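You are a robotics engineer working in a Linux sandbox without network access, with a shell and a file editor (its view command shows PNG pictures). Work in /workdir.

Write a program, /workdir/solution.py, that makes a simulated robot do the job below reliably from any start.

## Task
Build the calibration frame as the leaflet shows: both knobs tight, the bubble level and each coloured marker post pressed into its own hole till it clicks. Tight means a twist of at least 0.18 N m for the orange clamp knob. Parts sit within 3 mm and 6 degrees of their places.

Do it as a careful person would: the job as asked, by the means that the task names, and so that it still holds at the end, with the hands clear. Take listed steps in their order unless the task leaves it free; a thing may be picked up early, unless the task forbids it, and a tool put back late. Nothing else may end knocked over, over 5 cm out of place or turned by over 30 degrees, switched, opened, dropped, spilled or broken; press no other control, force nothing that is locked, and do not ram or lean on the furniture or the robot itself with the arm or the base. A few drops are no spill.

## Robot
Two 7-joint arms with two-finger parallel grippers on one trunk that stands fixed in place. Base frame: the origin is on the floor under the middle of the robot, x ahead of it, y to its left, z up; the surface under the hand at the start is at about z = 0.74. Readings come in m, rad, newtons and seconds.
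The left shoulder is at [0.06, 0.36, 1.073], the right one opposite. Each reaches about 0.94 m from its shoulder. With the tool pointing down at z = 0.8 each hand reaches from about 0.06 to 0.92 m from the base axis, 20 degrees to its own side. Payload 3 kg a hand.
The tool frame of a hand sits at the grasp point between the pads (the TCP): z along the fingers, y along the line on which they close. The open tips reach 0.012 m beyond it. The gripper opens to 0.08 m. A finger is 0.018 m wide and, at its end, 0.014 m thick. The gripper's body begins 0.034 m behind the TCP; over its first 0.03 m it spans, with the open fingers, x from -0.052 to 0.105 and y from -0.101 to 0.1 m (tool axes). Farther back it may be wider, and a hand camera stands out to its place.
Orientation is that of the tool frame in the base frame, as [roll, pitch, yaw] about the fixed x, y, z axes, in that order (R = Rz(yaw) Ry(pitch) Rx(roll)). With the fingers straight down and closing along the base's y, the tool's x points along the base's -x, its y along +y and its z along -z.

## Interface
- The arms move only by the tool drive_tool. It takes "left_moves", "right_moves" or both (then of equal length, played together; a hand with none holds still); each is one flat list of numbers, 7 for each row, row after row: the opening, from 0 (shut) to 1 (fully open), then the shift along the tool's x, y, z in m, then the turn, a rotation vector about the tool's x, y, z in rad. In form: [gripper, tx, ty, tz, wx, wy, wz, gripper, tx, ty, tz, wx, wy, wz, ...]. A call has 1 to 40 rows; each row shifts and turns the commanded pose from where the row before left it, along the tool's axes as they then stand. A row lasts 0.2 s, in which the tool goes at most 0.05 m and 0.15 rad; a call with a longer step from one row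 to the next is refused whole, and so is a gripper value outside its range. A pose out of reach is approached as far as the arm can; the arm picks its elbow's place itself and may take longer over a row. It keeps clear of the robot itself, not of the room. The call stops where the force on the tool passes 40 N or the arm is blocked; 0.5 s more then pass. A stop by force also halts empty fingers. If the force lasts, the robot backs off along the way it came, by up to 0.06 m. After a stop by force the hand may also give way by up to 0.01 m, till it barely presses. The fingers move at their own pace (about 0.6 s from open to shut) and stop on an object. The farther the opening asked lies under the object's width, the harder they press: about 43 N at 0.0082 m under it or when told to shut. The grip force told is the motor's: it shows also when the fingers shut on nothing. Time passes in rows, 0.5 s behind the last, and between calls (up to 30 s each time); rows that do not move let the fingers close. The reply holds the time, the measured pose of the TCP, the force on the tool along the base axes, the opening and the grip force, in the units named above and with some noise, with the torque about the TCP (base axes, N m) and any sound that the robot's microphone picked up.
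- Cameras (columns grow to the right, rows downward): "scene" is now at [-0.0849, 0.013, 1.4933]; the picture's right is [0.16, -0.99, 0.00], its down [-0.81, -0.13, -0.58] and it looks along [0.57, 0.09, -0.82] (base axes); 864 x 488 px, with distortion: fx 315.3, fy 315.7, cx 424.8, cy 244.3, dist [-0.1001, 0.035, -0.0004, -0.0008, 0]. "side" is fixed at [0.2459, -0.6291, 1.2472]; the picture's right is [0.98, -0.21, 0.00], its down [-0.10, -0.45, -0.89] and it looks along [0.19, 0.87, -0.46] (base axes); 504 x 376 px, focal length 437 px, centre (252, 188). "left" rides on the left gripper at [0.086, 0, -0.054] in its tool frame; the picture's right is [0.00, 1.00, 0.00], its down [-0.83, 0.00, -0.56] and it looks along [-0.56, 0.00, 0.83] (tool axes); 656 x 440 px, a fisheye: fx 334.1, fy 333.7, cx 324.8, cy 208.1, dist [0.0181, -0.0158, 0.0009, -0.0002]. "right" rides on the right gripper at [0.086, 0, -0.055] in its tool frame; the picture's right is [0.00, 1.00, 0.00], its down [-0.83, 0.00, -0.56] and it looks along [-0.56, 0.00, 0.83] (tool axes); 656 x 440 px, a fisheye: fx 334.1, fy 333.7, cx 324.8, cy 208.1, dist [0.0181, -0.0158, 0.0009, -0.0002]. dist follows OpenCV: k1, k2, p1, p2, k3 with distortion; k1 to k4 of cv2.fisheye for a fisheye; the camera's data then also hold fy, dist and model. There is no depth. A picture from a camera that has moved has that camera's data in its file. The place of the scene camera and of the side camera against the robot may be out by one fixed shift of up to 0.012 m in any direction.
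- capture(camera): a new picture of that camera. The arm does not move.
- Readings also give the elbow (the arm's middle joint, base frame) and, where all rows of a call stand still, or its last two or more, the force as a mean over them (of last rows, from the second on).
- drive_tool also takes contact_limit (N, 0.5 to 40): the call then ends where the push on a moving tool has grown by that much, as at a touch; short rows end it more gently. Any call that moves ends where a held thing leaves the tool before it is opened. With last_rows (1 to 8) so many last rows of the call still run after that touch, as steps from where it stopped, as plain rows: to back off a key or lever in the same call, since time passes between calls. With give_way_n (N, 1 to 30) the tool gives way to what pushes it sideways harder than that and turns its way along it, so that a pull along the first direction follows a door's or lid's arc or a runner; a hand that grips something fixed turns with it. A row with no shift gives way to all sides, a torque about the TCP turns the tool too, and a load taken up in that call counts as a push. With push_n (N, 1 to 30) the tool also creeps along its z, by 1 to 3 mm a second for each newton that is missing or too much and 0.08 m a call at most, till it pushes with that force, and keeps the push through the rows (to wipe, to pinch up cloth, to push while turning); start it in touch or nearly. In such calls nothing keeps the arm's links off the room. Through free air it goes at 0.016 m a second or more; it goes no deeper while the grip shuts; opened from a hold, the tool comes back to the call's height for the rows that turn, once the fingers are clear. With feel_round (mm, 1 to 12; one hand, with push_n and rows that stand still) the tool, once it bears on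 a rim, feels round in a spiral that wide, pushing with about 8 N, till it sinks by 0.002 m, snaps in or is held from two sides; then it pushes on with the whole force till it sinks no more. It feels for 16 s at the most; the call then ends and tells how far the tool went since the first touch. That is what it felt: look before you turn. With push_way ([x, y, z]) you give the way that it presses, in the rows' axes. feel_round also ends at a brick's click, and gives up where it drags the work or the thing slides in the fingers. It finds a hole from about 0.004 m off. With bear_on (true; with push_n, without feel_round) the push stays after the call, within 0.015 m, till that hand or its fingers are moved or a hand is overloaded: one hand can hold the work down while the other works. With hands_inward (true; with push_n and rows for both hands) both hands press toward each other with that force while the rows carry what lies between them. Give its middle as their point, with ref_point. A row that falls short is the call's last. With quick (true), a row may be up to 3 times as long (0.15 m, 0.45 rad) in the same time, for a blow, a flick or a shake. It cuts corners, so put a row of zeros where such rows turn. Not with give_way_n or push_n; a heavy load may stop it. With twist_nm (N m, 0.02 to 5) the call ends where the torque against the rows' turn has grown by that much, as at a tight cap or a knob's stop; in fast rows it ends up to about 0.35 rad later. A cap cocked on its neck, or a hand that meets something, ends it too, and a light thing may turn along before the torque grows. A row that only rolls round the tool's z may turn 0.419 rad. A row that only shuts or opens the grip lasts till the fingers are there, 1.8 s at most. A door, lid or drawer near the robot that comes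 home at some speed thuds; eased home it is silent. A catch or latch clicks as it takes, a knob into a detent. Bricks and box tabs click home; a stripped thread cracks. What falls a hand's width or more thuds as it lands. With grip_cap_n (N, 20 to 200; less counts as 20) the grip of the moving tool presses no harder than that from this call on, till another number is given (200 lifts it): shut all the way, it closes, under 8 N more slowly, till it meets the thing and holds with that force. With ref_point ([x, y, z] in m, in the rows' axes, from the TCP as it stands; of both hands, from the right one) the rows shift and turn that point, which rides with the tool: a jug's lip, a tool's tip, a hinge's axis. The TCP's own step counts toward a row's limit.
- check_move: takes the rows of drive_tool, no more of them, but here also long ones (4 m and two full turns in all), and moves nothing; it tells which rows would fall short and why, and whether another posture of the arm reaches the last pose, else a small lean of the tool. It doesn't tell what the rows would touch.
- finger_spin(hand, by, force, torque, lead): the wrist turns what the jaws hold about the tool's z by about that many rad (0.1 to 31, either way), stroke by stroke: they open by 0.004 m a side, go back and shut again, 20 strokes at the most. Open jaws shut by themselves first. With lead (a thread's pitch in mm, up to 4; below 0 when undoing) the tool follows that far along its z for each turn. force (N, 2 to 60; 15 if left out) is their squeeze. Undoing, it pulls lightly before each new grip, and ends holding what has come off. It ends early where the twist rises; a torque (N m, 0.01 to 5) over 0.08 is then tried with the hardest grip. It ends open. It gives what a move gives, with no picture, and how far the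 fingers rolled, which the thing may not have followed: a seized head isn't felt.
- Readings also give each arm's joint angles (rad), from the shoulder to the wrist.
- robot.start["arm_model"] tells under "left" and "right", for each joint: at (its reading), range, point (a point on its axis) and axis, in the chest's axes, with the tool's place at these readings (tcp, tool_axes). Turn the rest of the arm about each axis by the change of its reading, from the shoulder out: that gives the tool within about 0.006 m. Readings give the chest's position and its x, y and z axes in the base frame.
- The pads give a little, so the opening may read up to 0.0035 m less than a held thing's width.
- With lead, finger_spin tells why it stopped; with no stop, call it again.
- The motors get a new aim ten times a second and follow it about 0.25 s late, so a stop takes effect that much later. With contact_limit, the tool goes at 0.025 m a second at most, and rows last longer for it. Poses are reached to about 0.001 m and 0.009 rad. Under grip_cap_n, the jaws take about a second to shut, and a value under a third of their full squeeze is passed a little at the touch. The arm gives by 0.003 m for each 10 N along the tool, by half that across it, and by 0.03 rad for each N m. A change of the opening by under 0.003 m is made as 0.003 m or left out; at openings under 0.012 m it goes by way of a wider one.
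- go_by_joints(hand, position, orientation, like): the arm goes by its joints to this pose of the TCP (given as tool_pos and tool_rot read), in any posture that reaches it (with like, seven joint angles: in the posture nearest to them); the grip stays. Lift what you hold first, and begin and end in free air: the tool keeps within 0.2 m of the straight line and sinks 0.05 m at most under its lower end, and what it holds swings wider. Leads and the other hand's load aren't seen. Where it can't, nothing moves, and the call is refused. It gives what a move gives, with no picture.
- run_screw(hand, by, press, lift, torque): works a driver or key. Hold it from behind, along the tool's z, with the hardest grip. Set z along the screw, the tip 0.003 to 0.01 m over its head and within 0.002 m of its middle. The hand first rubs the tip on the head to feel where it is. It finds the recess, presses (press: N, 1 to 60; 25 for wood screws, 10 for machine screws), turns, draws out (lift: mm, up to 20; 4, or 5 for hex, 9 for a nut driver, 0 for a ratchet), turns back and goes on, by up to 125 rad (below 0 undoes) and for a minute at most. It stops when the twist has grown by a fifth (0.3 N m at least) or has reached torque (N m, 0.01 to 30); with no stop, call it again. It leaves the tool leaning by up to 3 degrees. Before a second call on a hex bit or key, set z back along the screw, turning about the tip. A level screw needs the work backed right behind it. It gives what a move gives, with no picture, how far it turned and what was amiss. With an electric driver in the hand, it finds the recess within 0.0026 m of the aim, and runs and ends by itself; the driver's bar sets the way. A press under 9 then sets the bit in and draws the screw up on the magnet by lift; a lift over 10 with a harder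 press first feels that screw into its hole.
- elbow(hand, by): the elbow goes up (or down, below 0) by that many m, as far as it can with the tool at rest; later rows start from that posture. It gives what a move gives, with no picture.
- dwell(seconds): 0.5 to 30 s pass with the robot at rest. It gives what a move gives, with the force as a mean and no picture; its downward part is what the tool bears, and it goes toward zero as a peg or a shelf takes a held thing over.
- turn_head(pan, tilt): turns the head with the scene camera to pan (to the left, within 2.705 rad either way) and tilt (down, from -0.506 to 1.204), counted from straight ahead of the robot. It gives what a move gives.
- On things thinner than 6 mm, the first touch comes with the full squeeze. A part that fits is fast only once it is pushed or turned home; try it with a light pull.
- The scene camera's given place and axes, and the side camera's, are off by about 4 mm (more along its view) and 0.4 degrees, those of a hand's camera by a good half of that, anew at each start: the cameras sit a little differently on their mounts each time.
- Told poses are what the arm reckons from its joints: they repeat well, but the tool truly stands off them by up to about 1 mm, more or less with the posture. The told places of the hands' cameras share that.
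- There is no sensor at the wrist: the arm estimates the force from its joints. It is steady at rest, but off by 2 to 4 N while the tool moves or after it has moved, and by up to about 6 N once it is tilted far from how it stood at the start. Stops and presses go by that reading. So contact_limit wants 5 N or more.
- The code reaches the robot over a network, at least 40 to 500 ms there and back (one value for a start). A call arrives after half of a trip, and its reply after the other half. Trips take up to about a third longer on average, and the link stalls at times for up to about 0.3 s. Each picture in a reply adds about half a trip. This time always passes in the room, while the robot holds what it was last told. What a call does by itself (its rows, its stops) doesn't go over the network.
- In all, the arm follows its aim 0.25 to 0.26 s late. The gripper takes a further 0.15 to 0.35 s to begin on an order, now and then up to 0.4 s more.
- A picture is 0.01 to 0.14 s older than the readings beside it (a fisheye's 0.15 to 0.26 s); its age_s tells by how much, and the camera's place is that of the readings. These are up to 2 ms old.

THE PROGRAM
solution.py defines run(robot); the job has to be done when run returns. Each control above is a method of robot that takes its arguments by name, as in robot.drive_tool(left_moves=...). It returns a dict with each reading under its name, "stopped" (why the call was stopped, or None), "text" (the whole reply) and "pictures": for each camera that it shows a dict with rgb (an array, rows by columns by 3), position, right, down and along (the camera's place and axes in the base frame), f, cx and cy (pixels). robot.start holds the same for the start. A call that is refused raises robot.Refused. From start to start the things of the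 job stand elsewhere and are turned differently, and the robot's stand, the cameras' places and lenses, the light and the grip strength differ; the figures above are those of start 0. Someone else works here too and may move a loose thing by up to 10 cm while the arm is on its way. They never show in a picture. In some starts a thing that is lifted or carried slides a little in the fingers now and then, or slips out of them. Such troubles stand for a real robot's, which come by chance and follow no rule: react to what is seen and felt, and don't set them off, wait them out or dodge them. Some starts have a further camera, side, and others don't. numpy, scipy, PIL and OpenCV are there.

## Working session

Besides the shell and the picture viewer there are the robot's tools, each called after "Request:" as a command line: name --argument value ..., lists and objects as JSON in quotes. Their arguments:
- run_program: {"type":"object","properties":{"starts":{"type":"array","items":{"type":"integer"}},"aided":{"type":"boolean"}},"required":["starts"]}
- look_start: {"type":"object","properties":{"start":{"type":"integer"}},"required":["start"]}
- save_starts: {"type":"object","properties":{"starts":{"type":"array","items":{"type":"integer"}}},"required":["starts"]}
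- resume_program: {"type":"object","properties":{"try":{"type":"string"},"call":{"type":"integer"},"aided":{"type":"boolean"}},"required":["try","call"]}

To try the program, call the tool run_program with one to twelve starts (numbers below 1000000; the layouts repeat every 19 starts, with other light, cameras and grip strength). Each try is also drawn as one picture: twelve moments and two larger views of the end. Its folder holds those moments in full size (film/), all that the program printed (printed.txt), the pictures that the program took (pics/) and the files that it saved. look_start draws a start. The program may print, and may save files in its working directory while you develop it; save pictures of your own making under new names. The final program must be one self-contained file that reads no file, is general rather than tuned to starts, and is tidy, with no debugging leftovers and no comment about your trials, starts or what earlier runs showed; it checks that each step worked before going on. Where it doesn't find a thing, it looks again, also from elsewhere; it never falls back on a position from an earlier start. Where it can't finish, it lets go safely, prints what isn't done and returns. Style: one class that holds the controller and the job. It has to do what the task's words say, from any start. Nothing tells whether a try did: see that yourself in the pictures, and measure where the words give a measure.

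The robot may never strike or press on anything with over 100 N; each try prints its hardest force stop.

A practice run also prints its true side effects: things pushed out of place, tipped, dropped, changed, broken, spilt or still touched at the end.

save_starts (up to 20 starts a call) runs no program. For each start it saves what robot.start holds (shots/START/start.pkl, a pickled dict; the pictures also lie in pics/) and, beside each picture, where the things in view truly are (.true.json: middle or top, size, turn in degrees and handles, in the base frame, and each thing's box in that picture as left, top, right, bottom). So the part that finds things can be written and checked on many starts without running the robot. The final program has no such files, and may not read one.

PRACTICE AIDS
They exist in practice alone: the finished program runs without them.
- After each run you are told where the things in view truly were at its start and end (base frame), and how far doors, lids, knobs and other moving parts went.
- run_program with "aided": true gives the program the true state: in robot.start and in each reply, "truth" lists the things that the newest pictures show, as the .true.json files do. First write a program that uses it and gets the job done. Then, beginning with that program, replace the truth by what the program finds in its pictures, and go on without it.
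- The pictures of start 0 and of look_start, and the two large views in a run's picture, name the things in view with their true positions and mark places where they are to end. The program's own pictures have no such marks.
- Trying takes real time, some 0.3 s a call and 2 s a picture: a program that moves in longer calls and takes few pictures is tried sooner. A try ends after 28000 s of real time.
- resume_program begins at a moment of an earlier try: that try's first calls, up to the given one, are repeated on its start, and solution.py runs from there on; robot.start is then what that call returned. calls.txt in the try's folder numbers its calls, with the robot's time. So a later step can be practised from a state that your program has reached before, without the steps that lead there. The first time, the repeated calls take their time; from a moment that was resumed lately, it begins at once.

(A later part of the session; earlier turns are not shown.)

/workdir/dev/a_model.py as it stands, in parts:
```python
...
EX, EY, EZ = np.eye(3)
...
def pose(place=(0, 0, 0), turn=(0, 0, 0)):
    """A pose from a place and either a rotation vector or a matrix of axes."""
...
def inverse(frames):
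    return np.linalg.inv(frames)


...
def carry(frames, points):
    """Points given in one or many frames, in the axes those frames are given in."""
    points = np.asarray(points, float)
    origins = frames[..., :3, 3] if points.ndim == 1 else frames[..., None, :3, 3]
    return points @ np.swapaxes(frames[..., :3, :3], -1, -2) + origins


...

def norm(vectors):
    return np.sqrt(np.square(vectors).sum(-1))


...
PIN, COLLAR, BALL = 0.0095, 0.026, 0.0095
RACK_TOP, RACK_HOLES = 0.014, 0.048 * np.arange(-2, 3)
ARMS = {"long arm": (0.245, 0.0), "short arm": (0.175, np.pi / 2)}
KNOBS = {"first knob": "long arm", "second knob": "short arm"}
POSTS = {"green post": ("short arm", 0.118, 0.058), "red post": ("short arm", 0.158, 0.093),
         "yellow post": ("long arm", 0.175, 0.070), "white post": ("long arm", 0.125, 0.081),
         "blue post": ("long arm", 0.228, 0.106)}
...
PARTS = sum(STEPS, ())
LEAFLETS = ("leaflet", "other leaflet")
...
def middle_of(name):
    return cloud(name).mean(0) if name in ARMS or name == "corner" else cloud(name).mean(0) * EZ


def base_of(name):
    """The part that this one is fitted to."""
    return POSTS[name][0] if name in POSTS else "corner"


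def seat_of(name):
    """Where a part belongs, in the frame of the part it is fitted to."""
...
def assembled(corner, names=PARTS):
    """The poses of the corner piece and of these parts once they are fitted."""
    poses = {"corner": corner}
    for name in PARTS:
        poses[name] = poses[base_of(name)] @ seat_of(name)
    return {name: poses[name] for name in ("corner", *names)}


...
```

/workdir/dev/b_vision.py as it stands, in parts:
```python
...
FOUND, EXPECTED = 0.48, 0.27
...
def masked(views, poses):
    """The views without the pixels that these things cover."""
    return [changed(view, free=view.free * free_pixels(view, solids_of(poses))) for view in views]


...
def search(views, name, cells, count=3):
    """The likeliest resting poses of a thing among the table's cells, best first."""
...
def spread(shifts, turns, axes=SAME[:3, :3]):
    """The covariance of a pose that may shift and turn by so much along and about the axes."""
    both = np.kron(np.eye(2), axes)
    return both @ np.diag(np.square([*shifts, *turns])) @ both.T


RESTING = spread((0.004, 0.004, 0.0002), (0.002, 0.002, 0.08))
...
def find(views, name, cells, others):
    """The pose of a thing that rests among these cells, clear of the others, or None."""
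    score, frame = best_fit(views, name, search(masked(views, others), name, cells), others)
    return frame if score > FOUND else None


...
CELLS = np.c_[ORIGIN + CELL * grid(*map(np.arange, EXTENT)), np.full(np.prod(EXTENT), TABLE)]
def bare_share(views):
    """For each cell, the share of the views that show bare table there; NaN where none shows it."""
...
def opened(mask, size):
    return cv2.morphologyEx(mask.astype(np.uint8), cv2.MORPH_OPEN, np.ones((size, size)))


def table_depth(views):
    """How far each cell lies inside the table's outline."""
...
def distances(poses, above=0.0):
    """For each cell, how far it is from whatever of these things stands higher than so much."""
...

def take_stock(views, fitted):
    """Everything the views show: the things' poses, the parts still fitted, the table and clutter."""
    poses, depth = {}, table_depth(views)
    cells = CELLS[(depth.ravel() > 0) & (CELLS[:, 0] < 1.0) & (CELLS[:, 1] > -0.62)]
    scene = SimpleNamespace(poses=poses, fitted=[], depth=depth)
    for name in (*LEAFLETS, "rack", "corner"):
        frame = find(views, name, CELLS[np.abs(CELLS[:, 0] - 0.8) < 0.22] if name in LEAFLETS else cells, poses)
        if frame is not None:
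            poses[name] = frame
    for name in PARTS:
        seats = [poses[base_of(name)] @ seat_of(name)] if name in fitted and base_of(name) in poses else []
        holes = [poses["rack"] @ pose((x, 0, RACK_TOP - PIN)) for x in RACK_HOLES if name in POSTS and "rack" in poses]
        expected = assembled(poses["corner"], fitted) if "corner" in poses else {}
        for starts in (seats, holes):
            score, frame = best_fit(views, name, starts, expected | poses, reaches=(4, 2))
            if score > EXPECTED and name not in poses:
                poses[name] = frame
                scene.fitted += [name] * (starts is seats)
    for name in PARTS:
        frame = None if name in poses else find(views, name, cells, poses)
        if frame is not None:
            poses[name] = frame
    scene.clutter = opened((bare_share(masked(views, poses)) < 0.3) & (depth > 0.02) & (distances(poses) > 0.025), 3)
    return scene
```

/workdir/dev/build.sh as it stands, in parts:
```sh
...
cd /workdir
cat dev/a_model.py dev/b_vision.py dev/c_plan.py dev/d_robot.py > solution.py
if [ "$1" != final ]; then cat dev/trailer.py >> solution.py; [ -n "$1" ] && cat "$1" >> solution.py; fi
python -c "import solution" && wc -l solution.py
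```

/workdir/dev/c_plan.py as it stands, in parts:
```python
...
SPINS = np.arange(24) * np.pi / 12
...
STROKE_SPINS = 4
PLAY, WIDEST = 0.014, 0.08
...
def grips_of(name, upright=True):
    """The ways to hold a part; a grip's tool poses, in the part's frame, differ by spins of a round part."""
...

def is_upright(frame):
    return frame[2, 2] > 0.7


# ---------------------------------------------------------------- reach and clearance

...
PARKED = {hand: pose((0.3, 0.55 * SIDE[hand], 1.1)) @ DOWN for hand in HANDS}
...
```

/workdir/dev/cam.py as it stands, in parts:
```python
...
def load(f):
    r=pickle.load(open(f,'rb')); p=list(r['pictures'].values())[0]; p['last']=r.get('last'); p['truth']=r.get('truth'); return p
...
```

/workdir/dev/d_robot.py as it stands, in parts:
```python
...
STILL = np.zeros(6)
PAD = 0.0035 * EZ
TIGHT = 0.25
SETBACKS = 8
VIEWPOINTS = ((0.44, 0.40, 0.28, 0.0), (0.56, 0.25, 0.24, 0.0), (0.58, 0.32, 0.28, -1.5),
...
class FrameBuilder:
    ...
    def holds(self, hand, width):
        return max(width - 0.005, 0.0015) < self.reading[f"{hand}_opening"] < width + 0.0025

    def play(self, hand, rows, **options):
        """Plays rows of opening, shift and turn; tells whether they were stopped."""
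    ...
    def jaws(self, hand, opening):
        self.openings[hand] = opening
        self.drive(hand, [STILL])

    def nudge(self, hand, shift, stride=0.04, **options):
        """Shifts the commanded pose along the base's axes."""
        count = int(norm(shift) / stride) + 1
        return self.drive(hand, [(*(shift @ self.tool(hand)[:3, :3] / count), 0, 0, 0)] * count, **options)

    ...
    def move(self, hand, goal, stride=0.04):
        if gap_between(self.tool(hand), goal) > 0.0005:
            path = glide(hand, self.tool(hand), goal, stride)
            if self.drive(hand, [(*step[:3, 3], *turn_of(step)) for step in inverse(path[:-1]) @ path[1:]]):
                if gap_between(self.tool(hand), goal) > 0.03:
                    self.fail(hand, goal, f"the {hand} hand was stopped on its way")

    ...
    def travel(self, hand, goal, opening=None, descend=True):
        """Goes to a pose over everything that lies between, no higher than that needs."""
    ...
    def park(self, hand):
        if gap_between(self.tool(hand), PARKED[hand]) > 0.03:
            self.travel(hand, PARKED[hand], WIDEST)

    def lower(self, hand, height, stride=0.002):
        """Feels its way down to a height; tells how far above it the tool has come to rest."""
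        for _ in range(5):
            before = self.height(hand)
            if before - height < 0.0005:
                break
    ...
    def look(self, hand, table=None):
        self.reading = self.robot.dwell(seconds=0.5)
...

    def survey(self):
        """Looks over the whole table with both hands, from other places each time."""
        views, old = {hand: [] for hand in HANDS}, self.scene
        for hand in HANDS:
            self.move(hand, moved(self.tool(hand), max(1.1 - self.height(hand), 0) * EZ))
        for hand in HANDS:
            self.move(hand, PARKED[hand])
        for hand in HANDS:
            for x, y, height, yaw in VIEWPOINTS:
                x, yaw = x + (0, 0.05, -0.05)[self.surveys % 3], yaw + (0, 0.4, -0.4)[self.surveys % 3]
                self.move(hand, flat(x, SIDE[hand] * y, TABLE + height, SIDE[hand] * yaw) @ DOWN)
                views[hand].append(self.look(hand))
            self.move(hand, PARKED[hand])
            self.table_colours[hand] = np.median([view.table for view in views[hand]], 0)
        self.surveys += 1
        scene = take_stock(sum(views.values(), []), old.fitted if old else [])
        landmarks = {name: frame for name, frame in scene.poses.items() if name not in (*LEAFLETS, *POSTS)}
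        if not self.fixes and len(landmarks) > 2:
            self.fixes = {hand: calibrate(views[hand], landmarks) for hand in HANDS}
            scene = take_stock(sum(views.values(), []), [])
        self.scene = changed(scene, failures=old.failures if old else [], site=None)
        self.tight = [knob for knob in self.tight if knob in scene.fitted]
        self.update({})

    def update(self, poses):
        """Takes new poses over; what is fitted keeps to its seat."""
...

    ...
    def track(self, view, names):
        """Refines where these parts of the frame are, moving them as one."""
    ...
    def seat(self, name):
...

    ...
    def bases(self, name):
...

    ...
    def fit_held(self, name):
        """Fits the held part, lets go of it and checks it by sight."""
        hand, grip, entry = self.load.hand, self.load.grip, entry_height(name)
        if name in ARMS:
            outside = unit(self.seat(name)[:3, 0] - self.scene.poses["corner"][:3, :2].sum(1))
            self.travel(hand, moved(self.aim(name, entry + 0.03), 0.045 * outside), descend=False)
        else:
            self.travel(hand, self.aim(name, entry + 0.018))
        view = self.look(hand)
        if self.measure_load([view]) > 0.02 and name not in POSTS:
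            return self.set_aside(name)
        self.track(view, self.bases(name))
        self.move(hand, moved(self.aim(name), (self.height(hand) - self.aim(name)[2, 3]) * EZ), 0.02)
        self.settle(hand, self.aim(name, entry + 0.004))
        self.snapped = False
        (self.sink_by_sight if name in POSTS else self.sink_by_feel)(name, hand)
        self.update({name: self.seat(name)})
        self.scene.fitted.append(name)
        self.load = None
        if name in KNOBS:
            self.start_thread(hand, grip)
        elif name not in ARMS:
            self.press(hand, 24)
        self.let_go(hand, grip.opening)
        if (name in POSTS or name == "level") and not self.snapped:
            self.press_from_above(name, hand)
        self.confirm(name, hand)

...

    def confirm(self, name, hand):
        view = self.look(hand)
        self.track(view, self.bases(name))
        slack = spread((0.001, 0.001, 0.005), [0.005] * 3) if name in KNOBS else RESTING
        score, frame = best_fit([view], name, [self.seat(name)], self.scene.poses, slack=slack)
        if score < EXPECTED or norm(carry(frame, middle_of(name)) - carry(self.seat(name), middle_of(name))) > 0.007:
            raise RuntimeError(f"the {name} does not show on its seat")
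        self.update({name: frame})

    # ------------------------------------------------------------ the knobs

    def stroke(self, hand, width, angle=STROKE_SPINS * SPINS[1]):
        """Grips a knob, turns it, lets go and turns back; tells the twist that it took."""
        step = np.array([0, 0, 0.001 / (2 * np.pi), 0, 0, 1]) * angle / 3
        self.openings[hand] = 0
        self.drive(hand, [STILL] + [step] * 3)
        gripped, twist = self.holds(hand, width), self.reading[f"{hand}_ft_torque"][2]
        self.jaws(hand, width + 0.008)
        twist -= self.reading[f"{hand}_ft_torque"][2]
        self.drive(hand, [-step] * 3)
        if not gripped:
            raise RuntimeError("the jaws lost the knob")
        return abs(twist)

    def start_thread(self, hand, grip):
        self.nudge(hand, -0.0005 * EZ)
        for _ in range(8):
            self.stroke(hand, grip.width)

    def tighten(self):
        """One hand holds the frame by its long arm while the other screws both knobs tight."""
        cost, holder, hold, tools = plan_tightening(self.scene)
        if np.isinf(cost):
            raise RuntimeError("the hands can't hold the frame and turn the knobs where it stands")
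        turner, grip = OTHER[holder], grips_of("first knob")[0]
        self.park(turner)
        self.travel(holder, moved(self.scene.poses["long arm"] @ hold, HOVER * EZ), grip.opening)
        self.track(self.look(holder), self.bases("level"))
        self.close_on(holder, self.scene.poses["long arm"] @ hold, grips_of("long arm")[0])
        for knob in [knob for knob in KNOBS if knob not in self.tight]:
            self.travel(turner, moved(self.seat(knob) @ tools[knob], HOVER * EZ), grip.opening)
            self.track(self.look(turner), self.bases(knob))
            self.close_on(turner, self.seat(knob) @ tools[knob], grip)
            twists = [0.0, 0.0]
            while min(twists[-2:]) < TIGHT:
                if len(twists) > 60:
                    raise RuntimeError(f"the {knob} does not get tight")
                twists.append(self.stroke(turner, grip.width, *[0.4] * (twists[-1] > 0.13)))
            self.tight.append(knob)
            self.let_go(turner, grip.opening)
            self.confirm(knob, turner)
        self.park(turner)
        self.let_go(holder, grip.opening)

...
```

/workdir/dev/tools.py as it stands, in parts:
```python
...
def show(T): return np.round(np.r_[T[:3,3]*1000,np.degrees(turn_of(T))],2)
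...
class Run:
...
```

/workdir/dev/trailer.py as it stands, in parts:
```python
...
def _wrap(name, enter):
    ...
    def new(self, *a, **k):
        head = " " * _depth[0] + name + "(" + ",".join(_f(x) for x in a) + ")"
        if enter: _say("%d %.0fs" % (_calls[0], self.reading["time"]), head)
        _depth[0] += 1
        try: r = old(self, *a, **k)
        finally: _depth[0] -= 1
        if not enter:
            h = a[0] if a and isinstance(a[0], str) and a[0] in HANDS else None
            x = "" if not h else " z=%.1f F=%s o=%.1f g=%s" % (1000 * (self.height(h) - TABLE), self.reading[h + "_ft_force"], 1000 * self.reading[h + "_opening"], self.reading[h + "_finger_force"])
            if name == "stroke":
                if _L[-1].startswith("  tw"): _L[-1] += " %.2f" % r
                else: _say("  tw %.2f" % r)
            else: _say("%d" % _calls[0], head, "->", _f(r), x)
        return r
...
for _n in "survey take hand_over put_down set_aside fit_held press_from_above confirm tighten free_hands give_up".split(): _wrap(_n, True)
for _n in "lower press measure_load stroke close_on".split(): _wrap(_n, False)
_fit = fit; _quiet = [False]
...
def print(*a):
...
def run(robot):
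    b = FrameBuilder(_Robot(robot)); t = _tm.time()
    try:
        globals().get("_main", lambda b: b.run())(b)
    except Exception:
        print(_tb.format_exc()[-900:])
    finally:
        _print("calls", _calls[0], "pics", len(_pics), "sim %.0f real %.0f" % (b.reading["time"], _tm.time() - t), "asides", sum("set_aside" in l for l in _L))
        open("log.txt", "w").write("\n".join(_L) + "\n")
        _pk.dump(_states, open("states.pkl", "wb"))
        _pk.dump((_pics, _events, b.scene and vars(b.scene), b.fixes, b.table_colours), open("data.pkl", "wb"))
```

```bash
cd /workdir; python - <<'EOF'
import pickle,numpy as np
st=pickle.load(open('/workdir/runs/022_start4/states.pkl','rb'))
print(sorted({k for s in st for k in s[3]}))
for s in (1,2,4,5):
    st=pickle.load(open('/workdir/runs/022_start%d/states.pkl'%s,'rb'))
    for h in ('left','right'):
        J=np.array([x[3][h+'_joint angles'] for x in st]); E=np.array([x[3][h+'_elbow'] for x in st])
        print(s,h,J.min(0).round(1),J.max(0).round(1),E.min(0).round(2),E.max(0).round(2))
st=pickle.load(open('/workdir/runs/022_start4/states.pkl','rb'))
for x in st:
    if np.linalg.norm(np.array(x[3]['left_tool_pos'])-(0.3,0.55,1.1))<0.01 and 'left_moves' in x[2]: print(x[0],x[3]['left_joint angles'],x[3]['left_elbow'])
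EOF
grep -rh "heard" runs/*/printed.txt | sort | uniq -c | sort -rn | head -5 | cut -c1-200; python - <<'EOF'
import pickle
s=pickle.load(open('/workdir/shots/0/start.pkl','rb'))
print([j['range'] for j in s['arm_model']['left']['joints']] if 'joints' in s['arm_model']['left'] else s['arm_model']['left'])
EOF
```

```text
['chest axes', 'chest position', 'head pan, tilt', "left joints allow a turn about the tool's z of", 'left_elbow', 'left_finger_force', 'left_ft_force', 'left_ft_torque', 'left_joint angles', 'left_mean force', 'left_opening', 'left_tool_pos', 'left_tool_rot', "right joints allow a turn about the tool's z of", 'right_elbow', 'right_finger_force', 'right_ft_force', 'right_ft_torque', 'right_joint angles', 'right_mean force', 'right_opening', 'right_tool_pos', 'right_tool_rot', 'stopped', 'stopped in row 1 (left hand)', 'stopped in row 10 (left hand)', 'stopped in row 10 (right hand)', 'stopped in row 14 (left hand)', 'stopped in row 15 (left hand)', 'stopped in row 2 (left hand)', 'stopped in row 2 (right hand)', 'stopped in row 3 (right hand)', 'stopped in row 5 (right hand)', 'stopped in row 7 (left hand)', 'stopped in row 7 (right hand)', 'text', 'the right tool went since the first touch', 'time']
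1 left [-0.6 -1.  -0.6  1.4 -0.5  0.3 -2.7] [0.9 1.  0.7 2.8 0.3 1.4 2.1] [-0.16  0.2   1.18] [0.35 0.43 1.4 ]
1 right [-0.6 -1.  -0.6  1.6 -0.5  0.2 -2.3] [1.1 0.9 0.6 2.8 0.6 1.4 2. ] [-0.16 -0.44  1.21] [ 0.33 -0.12  1.4 ]
2 left [-1.9 -1.  -0.6  1.1 -0.5 -0.2 -1.9] [1.  1.1 1.8 2.8 1.  1.4 1.7] [-0.16  0.09  1.14] [0.36 0.41 1.4 ]
2 right [-0.4 -1.  -0.6  1.3 -0.5  0.2 -1.8] [0.9 1.1 0.5 2.8 0.4 1.4 2.1] [-0.17 -0.43  1.15] [ 0.37 -0.15  1.4 ]
4 left [-0.3 -1.3 -2.2  1.  -1.2  0.3 -3.1] [2.7 1.2 0.3 2.8 1.  1.7 2. ] [-0.17  0.14  1.12] [0.35 0.55 1.4 ]
4 right [-1.2 -1.  -0.6  1.6 -0.6  0.2 -2.1] [0.9 0.8 1.4 2.8 0.8 1.4 2.1] [-0.16 -0.49  1.23] [ 0.29 -0.16  1.4 ]
5 left [-0.3 -1.5 -2.1  1.8 -1.3  0.2 -3.2] [2.7 0.8 0.3 2.7 0.7 1.8 1.9] [-0.17  0.16  1.16] [0.33 0.65 1.4 ]
5 right [-0.1 -1.5 -2.2  1.6 -0.9  0.8 -1.4] [2.8 0.9 0.1 2.7 0.3 1.8 1.9] [-0.17 -0.6   1.13] [ 0.38 -0.14  1.4 ]
3 [-0.265, -0.86, -0.344, 2.695, -0.264, 1.285, -0.421] [-0.1289, 0.3368, 1.3381]
20 [-0.047, -0.941, -0.513, 2.683, -0.41, 1.353, -0.274] [-0.155, 0.391, 1.3169]
106 [-0.15, -0.89, -0.433, 2.686, -0.339, 1.314, -0.342] [-0.1409, 0.3649, 1.3299]
107 [-0.152, -0.892, -0.426, 2.688, -0.344, 1.316, -0.34] [-0.1421, 0.3639, 1.33]
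450 [-0.157, -0.894, -0.424, 2.69, -0.333, 1.316, -0.349] [-0.142, 0.3619, 1.33]
451 [-0.164, -0.89, -0.415, 2.693, -0.342, 1.311, -0.337] [-0.141, 0.361, 1.3311]
481 [-0.164, -0.885, -0.419, 2.688, -0.33, 1.309, -0.354] [-0.1401, 0.3609, 1.332]
498 [0.059, -0.983, -0.583, 2.672, -0.49, 1.388, -0.197] [-0.1609, 0.4189, 1.3059]
544 [0.14, -1.033, -0.644, 2.669, -0.541, 1.424, -0.143] [-0.1681, 0.4419, 1.292]
561 [0.405, -1.218, -0.782, 2.635, -0.723, 1.59, 0.051] [-0.171, 0.5221, 1.2369]
601 [0.478, -1.297, -0.812, 2.627, -0.766, 1.665, 0.117] [-0.169, 0.546, 1.2129]
602 [0.48, -1.29, -0.806, 2.627, -0.775, 1.66, 0.12] [-0.168, 0.5459, 1.2149]
      1 6 0.8247 [-3.0, 0.7, 13.2] ['heard: snap']
      1 6 0.7866 [-3.9, 2.8, 16.3] ['heard: snap']
{'at': [0.12968, 0.00942, 0.09058, 2.2609, -0.00087, 0.87109, 0.22078], 'range': [[-2.86234, 2.86234], [-1.72788, 1.72788], [-2.86234, 2.86234], [0.10472, 3.03687], [-2.86234, 2.86234], [-0.57596, 3.12414], [-3.64774, 2.07694]], 'point': [[0.06, 0.36, 0.0], [0.06, 0.36, 0.0], [0.063, 0.3596, 0.316], [0.1435, 0.3416, 0.3152], [0.482, 0.2657, 0.1311], [0.482, 0.2657, 0.1311], [0.5679, 0.2464, 0.0241]], 'axis': [[0.0, 0.0, -1.0], [0.1293, 0.9916, 0.0], [-0.0094, 0.0012, -1.0], [0.2184, 0.9759, -0.0009], [-0.7465, 0.1677, 0.6439], [0.219, 0.9757, -0.0002], [0.0, 0.0002, 1.0]], 'slides': [False, False, False, False, False, False, False], 'tcp': [0.5679, 0.2463, -0.0759], 'tool_axes': [[-1.0, 0.0001, 0.0], [0.0001, 1.0, -0.0002], [0.0, -0.0002, -1.0]]}
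```

```bash
cd /workdir; python - <<'EOF'
p='dev/b_vision.py'; s=open(p).read()
old=s[s.index("def take_stock("):]
new='''def seated_fit(views, name, seat, others):
    """The score and pose of a part on its seat; a knob may still be up on its thread."""
    slack = spread((0.002, 0.002, 0.005), [0.005] * 3) if name in KNOBS else RESTING
    score, frame = best_fit(views, name, [seat], others, slack=slack, reaches=(7, 4, 2))
    return score * (norm(carry(frame, middle_of(name)) - carry(seat, middle_of(name))) < 0.007), frame


def find_corner(views, cells, others, fitted):
    """The pose of the corner piece, or None. Once arms cover it, they lead the way to it."""
    clear = masked(views, others)
    starts = search(clear, "corner", cells)
    starts += [frame @ inverse(seat_of(arm)) for arm in ARMS if arm in fitted
               for frame in search(clear, arm, cells) if is_upright(frame)]
    fits = [best_fit(views, "corner", [start], others | assembled(start, fitted)) for start in starts]
    score, frame = max(fits, key=lambda entry: entry[0], default=(0, None))
    return frame if score > (EXPECTED if fitted else FOUND) else None


def take_stock(views, fitted):
    """Everything the views show: the things' poses, the parts still fitted, the table and clutter."""
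    poses, depth = {}, table_depth(views)
    cells = CELLS[(depth.ravel() > 0) & (CELLS[:, 0] < 1.0) & (CELLS[:, 1] > -0.62)]
    scene = SimpleNamespace(poses=poses, fitted=[], depth=depth)

    def note(name, frame):
        if frame is not None:
            poses[name] = frame

    for name in LEAFLETS:
        note(name, find(views, name, CELLS[np.abs(CELLS[:, 0] - 0.8) < 0.22], poses))
    note("rack", find(views, "rack", cells, poses))
    note("corner", find_corner(views, cells, poses, fitted))
    for name in fitted:
        if base_of(name) in poses:
            expected = assembled(poses["corner"], fitted) | poses
            score, frame = seated_fit(views, name, poses[base_of(name)] @ seat_of(name), expected)
            if score > EXPECTED:
                poses[name] = frame
                scene.fitted.append(name)
    for name in POSTS:
        if name not in poses and "rack" in poses:
            holes = [poses["rack"] @ pose((x, 0, RACK_TOP - PIN)) for x in RACK_HOLES]
            score, frame = best_fit(views, name, holes, poses, reaches=(4, 2))
            note(name, frame if score > EXPECTED else None)
    for name in PARTS:
        note(name, None if name in poses else find(views, name, cells, poses))
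    strange = (bare_share(masked(views, poses)) < 0.3) & (depth > 0.02) & (distances(poses) > 0.025)
    scene.clutter = opened(strange, 3)
    return scene
'''
s=s.replace(old,new); open(p,'w').write(s)
p='dev/c_plan.py'; s=open(p).read()
s=s.replace('''def is_upright(frame):
    return frame[2, 2] > 0.7


''','')
open(p,'w').write(s)
p='dev/a_model.py'; s=open(p).read()
s=s.replace('''def norm(vectors):''','''def is_upright(frame):
    return frame[2, 2] > 0.7


def norm(vectors):''')
open(p,'w').write(s)
p='dev/d_robot.py'; s=open(p).read()
old=s[s.index("    def confirm("):s.index("    def tighten(")]
new='''    def confirm(self, name, hand):
        view = self.look(hand)
        self.track(view, self.bases(name))
        score, frame = seated_fit([view], name, self.seat(name), self.scene.poses)
        if score < EXPECTED:
            raise RuntimeError(f"the {name} does not show on its seat")
        self.update({name: frame})

    # ------------------------------------------------------------ the knobs

    def strokes(self, hand, count):
        """Grips a knob, turns it, lets go and turns back, so many times; tells the last stroke's twist."""
        width = grips_of("first knob")[0].width
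        step = np.array([0, 0, PITCH / (2 * np.pi), 0, 0, 1]) * STROKE / 3
        forth, back = [(0, *STILL)] + [(0, *step)] * 3, [(width + 0.008, *STILL)] + [(width + 0.008, *-step)] * 3
        if self.play(hand, (forth + back) * (count - 1) + forth, grip_cap_n=45) or not self.holds(hand, width):
            raise RuntimeError("the jaws lost the knob")
        twist = self.reading[f"{hand}_ft_torque"][2]
        self.jaws(hand, width + 0.008)
        twist -= self.reading[f"{hand}_ft_torque"][2]
        self.play(hand, back[1:])
        return twist

'''
s=s.replace(old,new)
s=s.replace('''            self.start_thread(hand, grip)
''','''            self.nudge(hand, -0.0005 * EZ)
            self.strokes(hand, FIRST_STROKES)
''')
old=s[s.index("            twists = [0.0, 0.0]"):s.index("            self.tight.append(knob)")]
new='''            self.strokes(turner, int(2 * np.pi * THREAD / PITCH / STROKE) - FIRST_STROKES)
            twists = []
            while len(twists) < 5 or np.mean(twists[-5:]) < TIGHT:
                if len(twists) > 45:
                    raise RuntimeError(f"the {knob} does not get tight")
                twists.append(self.strokes(turner, 1))
'''
s=s.replace(old,new)
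s=s.replace("TIGHT = 0.25\n","PITCH, THREAD, TIGHT = 0.001, 0.006, 0.18\nSTROKE, FIRST_STROKES = STROKE_SPINS * SPINS[1], 8\n")
s=s.replace('''            self.travel(hand, PARKED[hand], WIDEST)
''','''            self.travel(hand, PARKED[hand], WIDEST)
            self.raise_elbow(hand)

    def raise_elbow(self, hand):
        with suppress(self.robot.Refused):
            self.reading = self.robot.elbow(hand=hand, by=0.15)
''')
s=s.replace('''            self.move(hand, PARKED[hand])
            self.table_colours''','''            self.move(hand, PARKED[hand])
            self.raise_elbow(hand)
            self.table_colours''')
open(p,'w').write(s)
p='dev/trailer.py'; s=open(p).read()
s=s.replace('name == "stroke"','name == "strokes"').replace("measure_load stroke close_on","measure_load strokes close_on")
s=s.replace('''"sim %.0f real %.0f" % (b.reading["time"], _tm.time() - t)''','''"sim %.0f real %.0f cpu %.0f" % (b.reading["time"], _tm.time() - t, _tm.process_time())''')
open(p,'w').write(s)
EOF
cat > dev/t13.py <<'EOF'
exec(open('/workdir/dev/tools.py').read())
import time
for s,first,fitted in ((1,45,PARTS[:4]),(2,34,PARTS[:4]),(2,44,PARTS[:4]),(5,47,PARTS[:4]),(1,21,PARTS[:2])):
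    r=Run('022_start%d'%s); vs=[r.view(n) for n in range(first,first+10)]; t=time.time()
    _bf=best_fit; sc=[]
    def best_fit(v,name,*a,**k):
        o=_bf(v,name,*a,**k); sc.append('%s %.2f'%(name[:4],o[0])); return o
    scene=take_stock(vs,list(fitted)); best_fit=_bf
    print(s,first,'%.0fs'%(time.time()-t),scene.fitted,[n for n in PARTS if n not in scene.poses],show(scene.poses['corner']) if 'corner' in scene.poses else None,' '.join(sc))
EOF
python dev/t13.py; dev/build.sh
```

```text
1 45 18s ['long arm', 'short arm', 'first knob', 'second knob'] [] [470.44  88.74 739.53   0.    -0.03 -60.81] leaf 0.79 othe 0.36 rack 0.86 corn 0.16 corn 0.21 corn 0.18 corn 0.56 corn 0.56 corn 0.56 long 0.75 shor 0.88 firs 0.98 seco 0.98 gree 0.00 red  0.89 yell 0.01 whit 0.49 blue 0.90 leve 0.96 gree 0.86 yell 0.75
2 34 17s ['long arm', 'short arm', 'first knob', 'second knob'] [] [635.66 -30.54 739.73   0.    -0.05 119.3 ] leaf 0.94 othe 0.50 rack 0.89 corn 0.57 corn 0.75 corn 0.45 corn 0.74 corn 0.73 corn 0.66 long 0.72 shor 0.85 firs 0.97 seco 0.96 gree 0.00 red  0.83 yell 0.01 whit 0.61 blue 0.82 leve 0.98 gree 0.80 yell 0.82
2 44 17s ['long arm', 'short arm', 'first knob', 'second knob'] [] [635.06 -30.82 739.73  -0.01  -0.05 119.08] leaf 0.95 othe 0.30 rack 0.83 corn 0.26 corn 0.37 corn 0.30 corn 0.57 corn 0.59 long 0.78 shor 0.85 firs 0.97 seco 0.96 gree 0.00 red  0.83 yell 0.01 whit 0.57 blue 0.85 leve 0.97 gree 0.63 yell 0.83
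5 47 18s ['long arm', 'short arm', 'first knob', 'second knob'] [] [531.31 194.11 739.28   0.01  -0.1  -60.56] leaf 0.93 othe 0.91 rack 0.91 corn 0.64 corn 0.68 corn 0.39 corn 0.67 corn 0.69 corn 0.68 long 0.77 shor 0.90 firs 0.98 seco 0.96 gree 0.00 red  0.85 yell 0.01 whit 0.63 blue 0.86 leve 0.88 gree 0.86 yell 0.81
1 21 19s ['long arm', 'short arm'] [] [469.93  89.35 739.86  -0.02  -0.03 -59.5 ] leaf 0.87 othe 0.25 rack 0.84 corn 0.69 corn 0.35 corn 0.28 corn 0.70 corn 0.68 long 0.71 shor 0.86 gree 0.00 red  0.83 yell 0.02 whit 0.60 blue 0.83 firs 0.98 seco 0.97 leve 0.97 gree 0.90 yell 0.80
1668 solution.py
```

```bash
cd /workdir; (timeout 900 top -b -d 120 -n 6 -w 150 | grep -A9 "PID USER" > /tmp/top.txt &)
```

```text
(no output)
```

Request:
run_program --starts '[2,3,6,7,8,9]' --aided true

```text
start 2: the program ran to its end; ended at 1005 s after 563 calls; force stops 0; side effects: none; picture: runs/023_start2/film.png
truly, at the start (base frame, m): steel corner piece middle [0.632, 0.019, 0.758], turned -174.0 degrees; long frame arm middle [0.672, 0.282, 0.753], turned 60.0 degrees; short frame arm middle [0.505, 0.021, 0.753], turned 100.0 degrees; orange clamp knob middle [0.524, 0.234, 0.746], turned 82.0 degrees; orange clamp knob middle [0.786, 0.149, 0.746], turned -162.0 degrees; bubble level middle [0.834, -0.157, 0.75], turned 131.0 degrees; yellow marker post middle [0.583, -0.136, 0.748], turned 20.0 degrees; red marker post middle [0.597, -0.28, 0.791], turned 180.0 degrees; green marker post middle [0.573, -0.38, 0.748], turned -121.0 degrees; blue marker post middle [0.693, -0.28, 0.797], turned -180.0 degrees; white marker post middle [0.741, -0.28, 0.785], turned -180.0 degrees; white spacer middle [0.545, -0.575, 0.753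], turned -90.0 degrees; calibration frame leaflet middle [0.942, 0.106, 0.873], turned -89.0 degrees; battery pack middle [0.635, -0.6, 0.751], turned -90.0 degrees; white spacer middle [0.545, -0.63, 0.753], turned -90.0 degrees; motor board middle [0.725, -0.6, 0.749], turned -90.0 degrees
truly, at the end (base frame, m): steel corner piece middle [0.593, -0.018, 0.759], turned 118.0 degrees; long frame arm middle [0.569, 0.087, 0.753], turned 119.0 degrees; short frame arm middle [0.547, -0.078, 0.753], turned -151.0 degrees; orange clamp knob middle [0.601, 0.031, 0.772], turned 10.0 degrees; orange clamp knob middle [0.573, -0.063, 0.772], turned 131.0 degrees; bubble level middle [0.634, -0.03, 0.764], turned 177.0 degrees; yellow marker post middle [0.583, -0.136, 0.748], turned 20.0 degrees; red marker post middle [0.597, -0.28, 0.791], turned 180.0 degrees; green marker post middle [0.661, 0.117, 0.749], turned -173.0 degrees; blue marker post middle [0.693, -0.28, 0.797], turned -180.0 degrees; white marker post middle [0.741, -0.28, 0.785], turned -180.0 degrees; white spacer middle [0.545, -0.575, 0.753], turned -90.0 degrees; white spacer middle [0.545, -0.63, 0.753], turned -90.0 degrees
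Setback: the green post is not held as it should be.
Setback: the green post is not held as it should be.
Setback: the green post is not held as it should be.
Not done: the green post is not fitted; the red post is not fitted; the yellow post is not fitted; the blue po
calls 563 pics 65 sim 1004 real 1240 cpu 88 asides 3

start 3: the program ran to its end; ended at 971 s after 553 calls; force stops 0; side effects: none; picture: runs/023_start3/film.png
truly, at the start (base frame, m): steel corner piece middle [0.752, 0.173, 0.758], turned -118.0 degrees; long frame arm middle [0.769, 0.538, 0.753], turned 156.0 degrees; short frame arm middle [0.71, 0.359, 0.753], turned -53.0 degrees; orange clamp knob middle [0.619, 0.198, 0.746], turned 14.0 degrees; orange clamp knob middle [0.659, 0.04, 0.746], turned -3.0 degrees; bubble level middle [0.788, 0.053, 0.75], turned -86.0 degrees; yellow marker post middle [0.753, -0.093, 0.748], turned 166.0 degrees; red marker post middle [0.647, -0.13, 0.791], turned 180.0 degrees; green marker post middle [0.546, 0.237, 0.748], turned 132.0 degrees; blue marker post middle [0.743, -0.13, 0.797], turned 180.0 degrees; white marker post middle [0.791, -0.13, 0.785], turned 180.0 degrees; white spacer middle [0.595, -0.425, 0.753], turned -90.0 degrees
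truly, at the end (base frame, m): steel corner piece middle [0.665, 0.048, 0.759], turned 100.0 degrees; long frame arm middle [0.674, 0.155, 0.753], turned 102.0 degrees; short frame arm middle [0.603, 0.004, 0.753], turned -169.0 degrees; orange clamp knob middle [0.633, 0.011, 0.772], turned -75.0 degrees; orange clamp knob middle [0.688, 0.091, 0.772], turned -41.0 degrees; bubble level middle [0.7, 0.023, 0.764], turned -76.0 degrees; yellow marker post middle [0.753, -0.093, 0.748], turned 166.0 degrees; red marker post middle [0.647, -0.13, 0.791], turned 180.0 degrees; green marker post middle [0.658, -0.048, 0.749], turned 174.0 degrees; blue marker post middle [0.743, -0.13, 0.797], turned 180.0 degrees; white marker post middle [0.791, -0.13, 0.785], turned 180.0 degrees
Setback: the green post is not held as it should be.
Setback: the green post is not held as it should be.
Setback: the green post is not held as it should be.
Not done: the green post is not fitted; the red post is not fitted; the yellow post is not fitted; the blue po
calls 553 pics 67 sim 971 real 1189 cpu 90 asides 4

start 6: the program ran to its end; ended at 1469 s after 737 calls; force stops 0; side effects: none; picture: runs/023_start6/film.png
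truly, at the start (base frame, m): steel corner piece middle [0.639, 0.14, 0.758], turned -51.0 degrees; long frame arm middle [0.776, 0.39, 0.753], turned 52.0 degrees; short frame arm middle [0.804, 0.184, 0.753], turned 123.0 degrees; orange clamp knob middle [0.699, -0.051, 0.746], turned -180.0 degrees; orange clamp knob middle [0.815, -0.099, 0.746], turned 84.0 degrees; bubble level middle [0.678, 0.014, 0.75], turned 127.0 degrees; yellow marker post middle [0.71, -0.171, 0.748], turned 155.0 degrees; red marker post middle [0.647, -0.23, 0.791], turned 180.0 degrees; green marker post middle [0.838, 0.053, 0.748], turned 93.0 degrees; blue marker post middle [0.743, -0.23, 0.797], turned 180.0 degrees; white marker post middle [0.791, -0.23, 0.785], turned 180.0 degrees; white spacer middle [0.595, -0.525, 0.753], turned -90.0 degrees; battery pack middle [0.685, -0.55, 0.751], turned -90.0 degrees; motor board middle [0.775, -0.55, 0.749], turned -90.0 degrees
truly, at the end (base frame, m): steel corner piece middle [0.586, 0.161, 0.759], turned -76.0 degrees; long frame arm middle [0.582, 0.053, 0.753], turned -76.0 degrees; short frame arm middle [0.646, 0.208, 0.753], turned 14.0 degrees; orange clamp knob middle [0.566, 0.116, 0.772], turned 155.0 degrees; orange clamp knob middle [0.617, 0.2, 0.772], turned 80.0 degrees; bubble level middle [0.55, 0.183, 0.764], turned 140.0 degrees; yellow marker post middle [0.71, -0.171, 0.748], turned 155.0 degrees; red marker post middle [0.703, 0.222, 0.804], turned 90.0 degrees; green marker post middle [0.664, 0.212, 0.785], turned -55.0 degrees; blue marker post middle [0.743, -0.23, 0.797], turned 180.0 degrees; white marker post middle [0.791, -0.23, 0.785], turned 180.0 degrees
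Setback: the second knob does not get tight.
Setback: the green post is not held as it should be.
Setback: the red post is not held as it should be.
Not done: the red post is not fitted; the yellow post is not fitted; the blue post is not fitted; the white po
calls 737 pics 69 sim 1469 real 1901 cpu 89 asides 3

start 7: the program ran to its end; ended at 1026 s after 520 calls; force stops 0; side effects: none; picture: runs/023_start7/film.png
truly, at the start (base frame, m): steel corner piece middle [0.605, 0.124, 0.758], turned 84.0 degrees; long frame arm middle [0.574, 0.416, 0.753], turned -150.0 degrees; short frame arm middle [0.628, 0.257, 0.753], turned 4.0 degrees; orange clamp knob middle [0.5, 0.159, 0.746], turned 52.0 degrees; orange clamp knob middle [0.647, -0.046, 0.746], turned 85.0 degrees; bubble level middle [0.436, -0.258, 0.75], turned -63.0 degrees; yellow marker post middle [0.488, 0.077, 0.748], turned -16.0 degrees; red marker post middle [0.547, -0.18, 0.791], turned 180.0 degrees; green marker post middle [0.556, -0.019, 0.748], turned 32.0 degrees; blue marker post middle [0.643, -0.18, 0.797], turned 180.0 degrees; white marker post middle [0.691, -0.18, 0.785], turned 180.0 degrees; white spacer middle [0.495, -0.475, 0.753], turned -90.0 degrees; battery pack middle [0.585, -0.5, 0.751], turned -90.0 degrees; white spacer middle [0.495, -0.53, 0.753], turned -90.0 degrees
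truly, at the end (base frame, m): steel corner piece middle [0.605, 0.123, 0.759], turned -45.0 degrees; long frame arm middle [0.656, 0.027, 0.753], turned -46.0 degrees; short frame arm middle [0.632, 0.194, 0.753], turned 45.0 degrees; orange clamp knob middle [0.611, 0.075, 0.772], turned 9.0 degrees; orange clamp knob middle [0.611, 0.172, 0.772], turned 121.0 degrees; bubble level middle [0.436, -0.258, 0.75], turned -63.0 degrees; yellow marker post middle [0.488, 0.077, 0.748], turned -16.0 degrees; red marker post middle [0.547, -0.18, 0.791], turned 180.0 degrees; green marker post middle [0.556, -0.019, 0.748], turned 32.0 degrees; blue marker post middle [0.643, -0.18, 0.797], turned 180.0 degrees; white marker post middle [0.691, -0.18, 0.785], turned 180.0 degrees; white spacer middle [0.495, -0.53, 0.753], turned -90.0 degrees; white spacer middle [0.495, -0.475, 0.753], turned -90.0 degrees
Setback: the corner slipped out of the fingers.
Setback: the short arm slipped out of the fingers.
Setback: the second knob does not get tight.
Not done: the level is not fitted; the green post is not fitted; the red post is not fitted; the yellow post i
calls 520 pics 50 sim 1026 real 1456 cpu 101 asides 0

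start 8: the program ran to its end; ended at 989 s after 547 calls; force stops 0; side effects: none; picture: runs/023_start8/film.png
truly, at the start (base frame, m): steel corner piece middle [0.594, 0.12, 0.758], turned 74.0 degrees; long frame arm middle [0.68, 0.448, 0.753], turned 105.0 degrees; short frame arm middle [0.495, 0.305, 0.753], turned 32.0 degrees; orange clamp knob middle [0.532, -0.047, 0.746], turned -165.0 degrees; orange clamp knob middle [0.47, 0.154, 0.746], turned 30.0 degrees; bubble level middle [0.679, -0.018, 0.75], turned -30.0 degrees; yellow marker post middle [0.479, 0.081, 0.748], turned 124.0 degrees; red marker post middle [0.547, -0.18, 0.791], turned 180.0 degrees; green marker post middle [0.633, -0.081, 0.748], turned 174.0 degrees; blue marker post middle [0.643, -0.18, 0.797], turned 180.0 degrees; white marker post middle [0.691, -0.18, 0.785], turned 180.0 degrees; white spacer middle [0.495, -0.475, 0.753], turned -90.0 degrees
truly, at the end (base frame, m): steel corner piece middle [0.568, 0.205, 0.759], turned -76.0 degrees; long frame arm middle [0.564, 0.097, 0.753], turned -75.0 degrees; short frame arm middle [0.627, 0.251, 0.753], turned 14.0 degrees; orange clamp knob middle [0.547, 0.16, 0.772], turned 176.0 degrees; orange clamp knob middle [0.598, 0.244, 0.772], turned 82.0 degrees; bubble level middle [0.531, 0.227, 0.764], turned -47.0 degrees; yellow marker post middle [0.479, 0.081, 0.748], turned 124.0 degrees; red marker post middle [0.547, -0.18, 0.791], turned 180.0 degrees; green marker post middle [0.659, -0.005, 0.749], turned -163.0 degrees; blue marker post middle [0.643, -0.18, 0.797], turned 180.0 degrees; white marker post middle [0.691, -0.18, 0.785], turned 180.0 degrees; white spacer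 middle [0.495, -0.53, 0.753], turned -90.0 degrees; white spacer middle [0.495, -0.475, 0.753], turned -90.0 degrees
Setback: the green post is not held as it should be.
Setback: the green post is not held as it should be.
Setback: the green post is not held as it should be.
Not done: the green post is not fitted; the red post is not fitted; the yellow post is not fitted; the blue po
calls 547 pics 65 sim 989 real 1198 cpu 92 asides 3

start 9: the program ran to its end; ended at 282 s after 153 calls; force stops 0; side effects: none; picture: runs/023_start9/film.png
truly, at the start (base frame, m): steel corner piece middle [0.703, 0.021, 0.758], turned -94.0 degrees; long frame arm middle [0.799, 0.193, 0.753], turned -148.0 degrees; short frame arm middle [0.672, 0.383, 0.753], turned 116.0 degrees; orange clamp knob middle [0.537, 0.007, 0.746], turned -105.0 degrees; orange clamp knob middle [0.826, -0.041, 0.746], turned 118.0 degrees; bubble level middle [0.804, -0.222, 0.75], turned -65.0 degrees; yellow marker post middle [0.812, -0.111, 0.748], turned 41.0 degrees; red marker post middle [0.647, -0.28, 0.791], turned 180.0 degrees; green marker post middle [0.668, -0.343, 0.748], turned 96.0 degrees; blue marker post middle [0.743, -0.28, 0.797], turned 180.0 degrees; white marker post middle [0.791, -0.28, 0.785], turned 180.0 degrees; white spacer middle [0.595, -0.63, 0.753], turned -90.0 degrees; white spacer middle [0.595, -0.575, 0.753], turned -90.0 degrees; gear motor middle [0.685, -0.723, 0.752], turned 90.0 degrees; battery pack middle [0.685, -0.6, 0.751], turned -90.0 degrees
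truly, at the end (base frame, m): steel corner piece middle [0.639, -0.049, 0.758], turned 120.0 degrees; long frame arm middle [0.612, 0.056, 0.753], turned 120.0 degrees; short frame arm middle [0.634, 0.217, 0.753], turned 143.0 degrees; orange clamp knob middle [0.537, 0.007, 0.746], turned -105.0 degrees; orange clamp knob middle [0.826, -0.041, 0.746], turned 118.0 degrees; bubble level middle [0.804, -0.222, 0.75], turned -65.0 degrees; yellow marker post middle [0.812, -0.111, 0.748], turned 41.0 degrees; red marker post middle [0.647, -0.28, 0.791], turned 180.0 degrees; green marker post middle [0.668, -0.343, 0.748], turned 96.0 degrees; blue marker post middle [0.743, -0.28, 0.797], turned 180.0 degrees; white marker post middle [0.791, -0.28, 0.785], turned 180.0 degrees
Setback: the left hand was stopped on its way.
Setback: the corner slipped out of the fingers.
Setback: the short arm slipped out of the fingers.
Not done: the short arm is not fitted; the first knob is not fitted; the second knob is not fitted; the level 
calls 153 pics 27 sim 282 real 320 cpu 76 asides 0
```

```bash
cd /workdir; for s in 2 3 6 7 8; do echo == $s; grep -E "tw " runs/023_start$s/log.txt | tail -n +3| cut -c1-330; done; echo; grep -A70 "fit_held(level" runs/023_start8/log.txt | head -36 | cut -c1-150; echo; grep -vE "fit p" runs/023_start9/log.txt | cut -c1-170 | head -40
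```

```text
== 2
  tw 0.07 0.14 0.35 0.13 0.19 0.07 0.04 0.01 0.13 0.13 0.06 0.05 0.05 0.11 0.13 0.09 0.18 0.22 0.25 0.05 0.14 0.22 0.16 0.24 0.23
  tw 0.04 0.19 0.15 0.15 0.12 0.24 0.28
== 3
  tw 0.05 0.37 0.14 0.20 0.45 0.26
  tw 0.19 0.20 0.07 0.13 0.17 0.06 0.05 0.20 0.25 0.11 0.23 0.14
== 6
  tw 0.09 -0.02 0.15 0.15 0.21 0.18 0.13 0.15 0.19 0.21 0.27
  tw -0.03 0.00 -0.02 0.07 -0.01 0.06 0.18 0.01 0.17 0.17 0.09 0.10 0.11 0.11 0.17 0.12 0.21 0.12 0.04 0.29 0.11 0.09 0.16 0.10 0.10 0.25 0.10 0.05 0.08 0.14 0.18 0.19 0.15 0.00 0.24 0.08 0.06 0.13 0.22 0.25 -0.07 0.06 0.10 0.21 0.07 0.21 0.12
  tw 0.18 0.25 0.28 0.20 0.26 0.29
== 7
  tw -0.03 0.28 0.00 0.06 0.10 0.07 0.16 0.09 0.01 0.22 0.13 0.04 0.07 0.19 0.13 0.17 0.28 0.26
  tw 0.12 0.04 0.07 0.02 -0.12 -0.07 -0.02 0.02 -0.05 -0.07 -0.08 0.00 0.07 0.03 -0.17 -0.03 0.05 -0.08 0.01 -0.05 -0.04 0.06 -0.02 0.12 0.16 0.04 -0.05 0.02 0.10 0.13 0.06 0.17 0.14 -0.07 0.07 -0.03 0.16 0.17 0.17 0.20 0.15 0.07 0.07 0.04 0.10 0.22 -0.11
== 8
  tw 0.09 0.28 0.03 0.10 0.10 0.12 0.16 0.12 0.17 0.26 0.09 0.09 0.21 0.21 0.13 0.10 0.32
  tw 0.10 0.15 0.26 0.25 0.19 0.14

305 619s fit_held(level)
      fit p30 level 0.28 [-0.3, 0.4, 2.5] [-0.1, -0.0, -0.0]
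      fit p30 level 0.07 [-0.2, 0.4, -1.6] [0.5, 0.3, 0.0]
      fit p30 level 0.10 [0.2, -0.4, 1.2] [-0.4, -0.3, -0.0]
310  measure_load(.) -> 0.0026 
      fit p30 corner+long a+short  0.78 [0.4, -0.5, -0.1] [-0.1, 0.0, -0.1]
316  lower(left,0.7757) -> 0.0103  z=46.0 F=[-1.0, -0.1, 0.5] o=24.6 g=28.8
   ! 317 ['the left tool went since the first touch: [-0.0011, 0.0023, -0.0061]', 'stopped in row 10 (left hand): it sank and bears again, or is held 
318  lower(left,0.7757) -> 0.0041  z=39.8 F=[-1.4, -0.8, 2.7] o=24.6 g=28.9
   ! 322 ['heard: snap']
323  press(left,24) -> None  z=38.2 F=[2.7, -0.4, 4.4] o=24.6 g=28.9
325 643s  confirm(level,left)
      fit p31 corner+long a+short  0.74 [-0.3, -0.3, -0.0] [-0.0, -0.1, 0.1]
      fit p31 level 0.46 [0.3, 0.1, 0.0] [-0.0, -0.0, -0.0]
327 644s set_aside(green post)
327 644s  take(green post,plan(1.7 right right w0.019))
      fit p32 green  0.84 [-0.2, -1.0, -0.1] [-0.0, 0.0, -0.3]
338    lower(right,0.7553,0.0050) -> -0.0006  z=14.7 F=[-0.1, -0.5, 2.3] o=32.6 g=0.0
339   close_on(right,<[652.4, -74.1, 755.3] y-134 t15>,.) -> None  z=14.6 F=[-0.2, -0.4, 2.2] o=17.4 g=28.4
340 663s  put_down(<[480.0, -100.0, 746.8] y90 t87>)
347   lower(right,0.7551) -> -0.0007  z=14.4 F=[1.1, -0.4, 0.9] o=17.4 g=28.8
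      fit p33 green  0.85 [-0.6, 0.2, -0.1] [-0.0, 0.0, -2.5]
351 676s take(green post,plan(0.0 right left w0.0146))
      fit p34 green  0.78 [-0.3, 0.0, -0.1] [-0.0, 0.0, 0.4]
358   lower(right,0.7533,0.0050) -> 0.0001  z=13.4 F=[1.0, -0.6, 2.4] o=28.5 g=0.0
360  close_on(right,<[478.5, -85.3, 753.3] y-92 t0>,.) -> None  z=13.5 F=[1.2, -0.5, 0.5] o=14.1 g=29.0
361 687s  hand_over()
      fit p35 green  0.06 [0.6, 0.1, 0.2] [-3.7, 0.0, -0.0]
      fit p35 green  0.01 [0.8, 0.7, -1.7] [5.8, 0.1, -0.1]
      fit p35 green  0.01 [-0.3, 3.5, -1.1] [6.5, 0.0, 0.0]
##### 375 Setback: the green post is not held as it should be.
375 706s free_hands()
380 715s  set_aside(green post)
380 715s   take(green post,plan(0.3 right right w0.0146))
380 715s   put_down(<[480.0, -100.0, 746.8] y90 t87>)
390    lower(right,0.7532) -> 0.0014  z=14.6 F=[-2.0, -2.1, 7.1] o=14.1 g=28.8

0 0s survey()
38 58s take(corner,plan(0.3 left left w0.037))
46   lower(left,0.7666,0.0050) -> 0.0002  z=26.8 F=[0.3, 0.8, 1.2] o=51.0 g=0.2
48  close_on(left,<[673.9, 53.4, 766.6] y-139 t0>,.) -> None  z=26.9 F=[1.2, 0.2, 1.6] o=37.9 g=26.8
49 104s put_down(<[680.0, -0.0, 740.0] y120 t0>)
   ! 50 ['stopped in row 4 (left hand): the held thing left the tool']
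##### 50 Setback: the left hand was stopped on its way.
50 105s free_hands()
##### 51 Setback: the corner slipped out of the fingers.
51 106s free_hands()
54 110s survey()
91 168s take(corner,plan(0.8 left left w0.037))
99   lower(left,0.7667,0.0050) -> -0.0003  z=26.4 F=[1.5, 1.2, 0.4] o=51.0 g=0.1
101  close_on(left,<[676.4, 46.9, 766.7] y-147 t0>,.) -> None  z=26.3 F=[2.4, 0.5, 0.6] o=37.9 g=26.8
102 207s put_down(<[680.0, -60.0, 740.0] y120 t0>)
107  lower(left,0.7669) -> 0.0005  z=27.4 F=[0.0, 0.4, -5.5] o=37.9 g=27.0
111 220s take(long arm,plan(1.6 left left w0.026))
119   lower(left,0.7699,0.0050) -> 0.0001  z=30.0 F=[-0.4, -0.1, 0.7] o=39.8 g=0.0
120  close_on(left,<[843.4, 221.8, 769.9] y-148 t25>,.) -> None  z=29.7 F=[-0.4, 0.5, -0.2] o=25.8 g=27.4
121 236s fit_held(long arm)
125  measure_load(.) -> 0.0017 
131  lower(left,0.7683) -> 0.0248  z=53.1 F=[0.5, 0.9, 0.9] o=25.8 g=27.1
   ! 132 ['the left tool went since the first touch: [0.0002, -0.0027, -0.0232]', 'stopped in row 10 (left hand): it sank and bears again, or is held from two sides']
133  lower(left,0.7683) -> 0.0016  z=29.9 F=[-0.1, 1.2, 4.5] o=25.8 g=26.8
135 259s  confirm(long arm,left)
137 260s take(short arm,plan(0.7 left left w0.026))
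143   lower(left,0.7671,0.0050) -> -0.0006  z=26.5 F=[0.5, 0.8, 0.4] o=39.7 g=0.2
144  close_on(left,<[681.2, 363.0, 767.1] y116 t0>,.) -> None  z=26.6 F=[0.8, 0.8, 0.1] o=25.8 g=26.8
145 271s fit_held(short arm)
   ! 147 ['stopped in row 6 (left hand): the held thing left the tool']
##### 147 Setback: the short arm slipped out of the fingers.
147 274s give_up()
147 274s  free_hands()
##### 153 Not done: the short arm is not fitted; the first knob is not fitted; the second knob is not fitted; the level is not fitted; the green post is not fitted; the r
```

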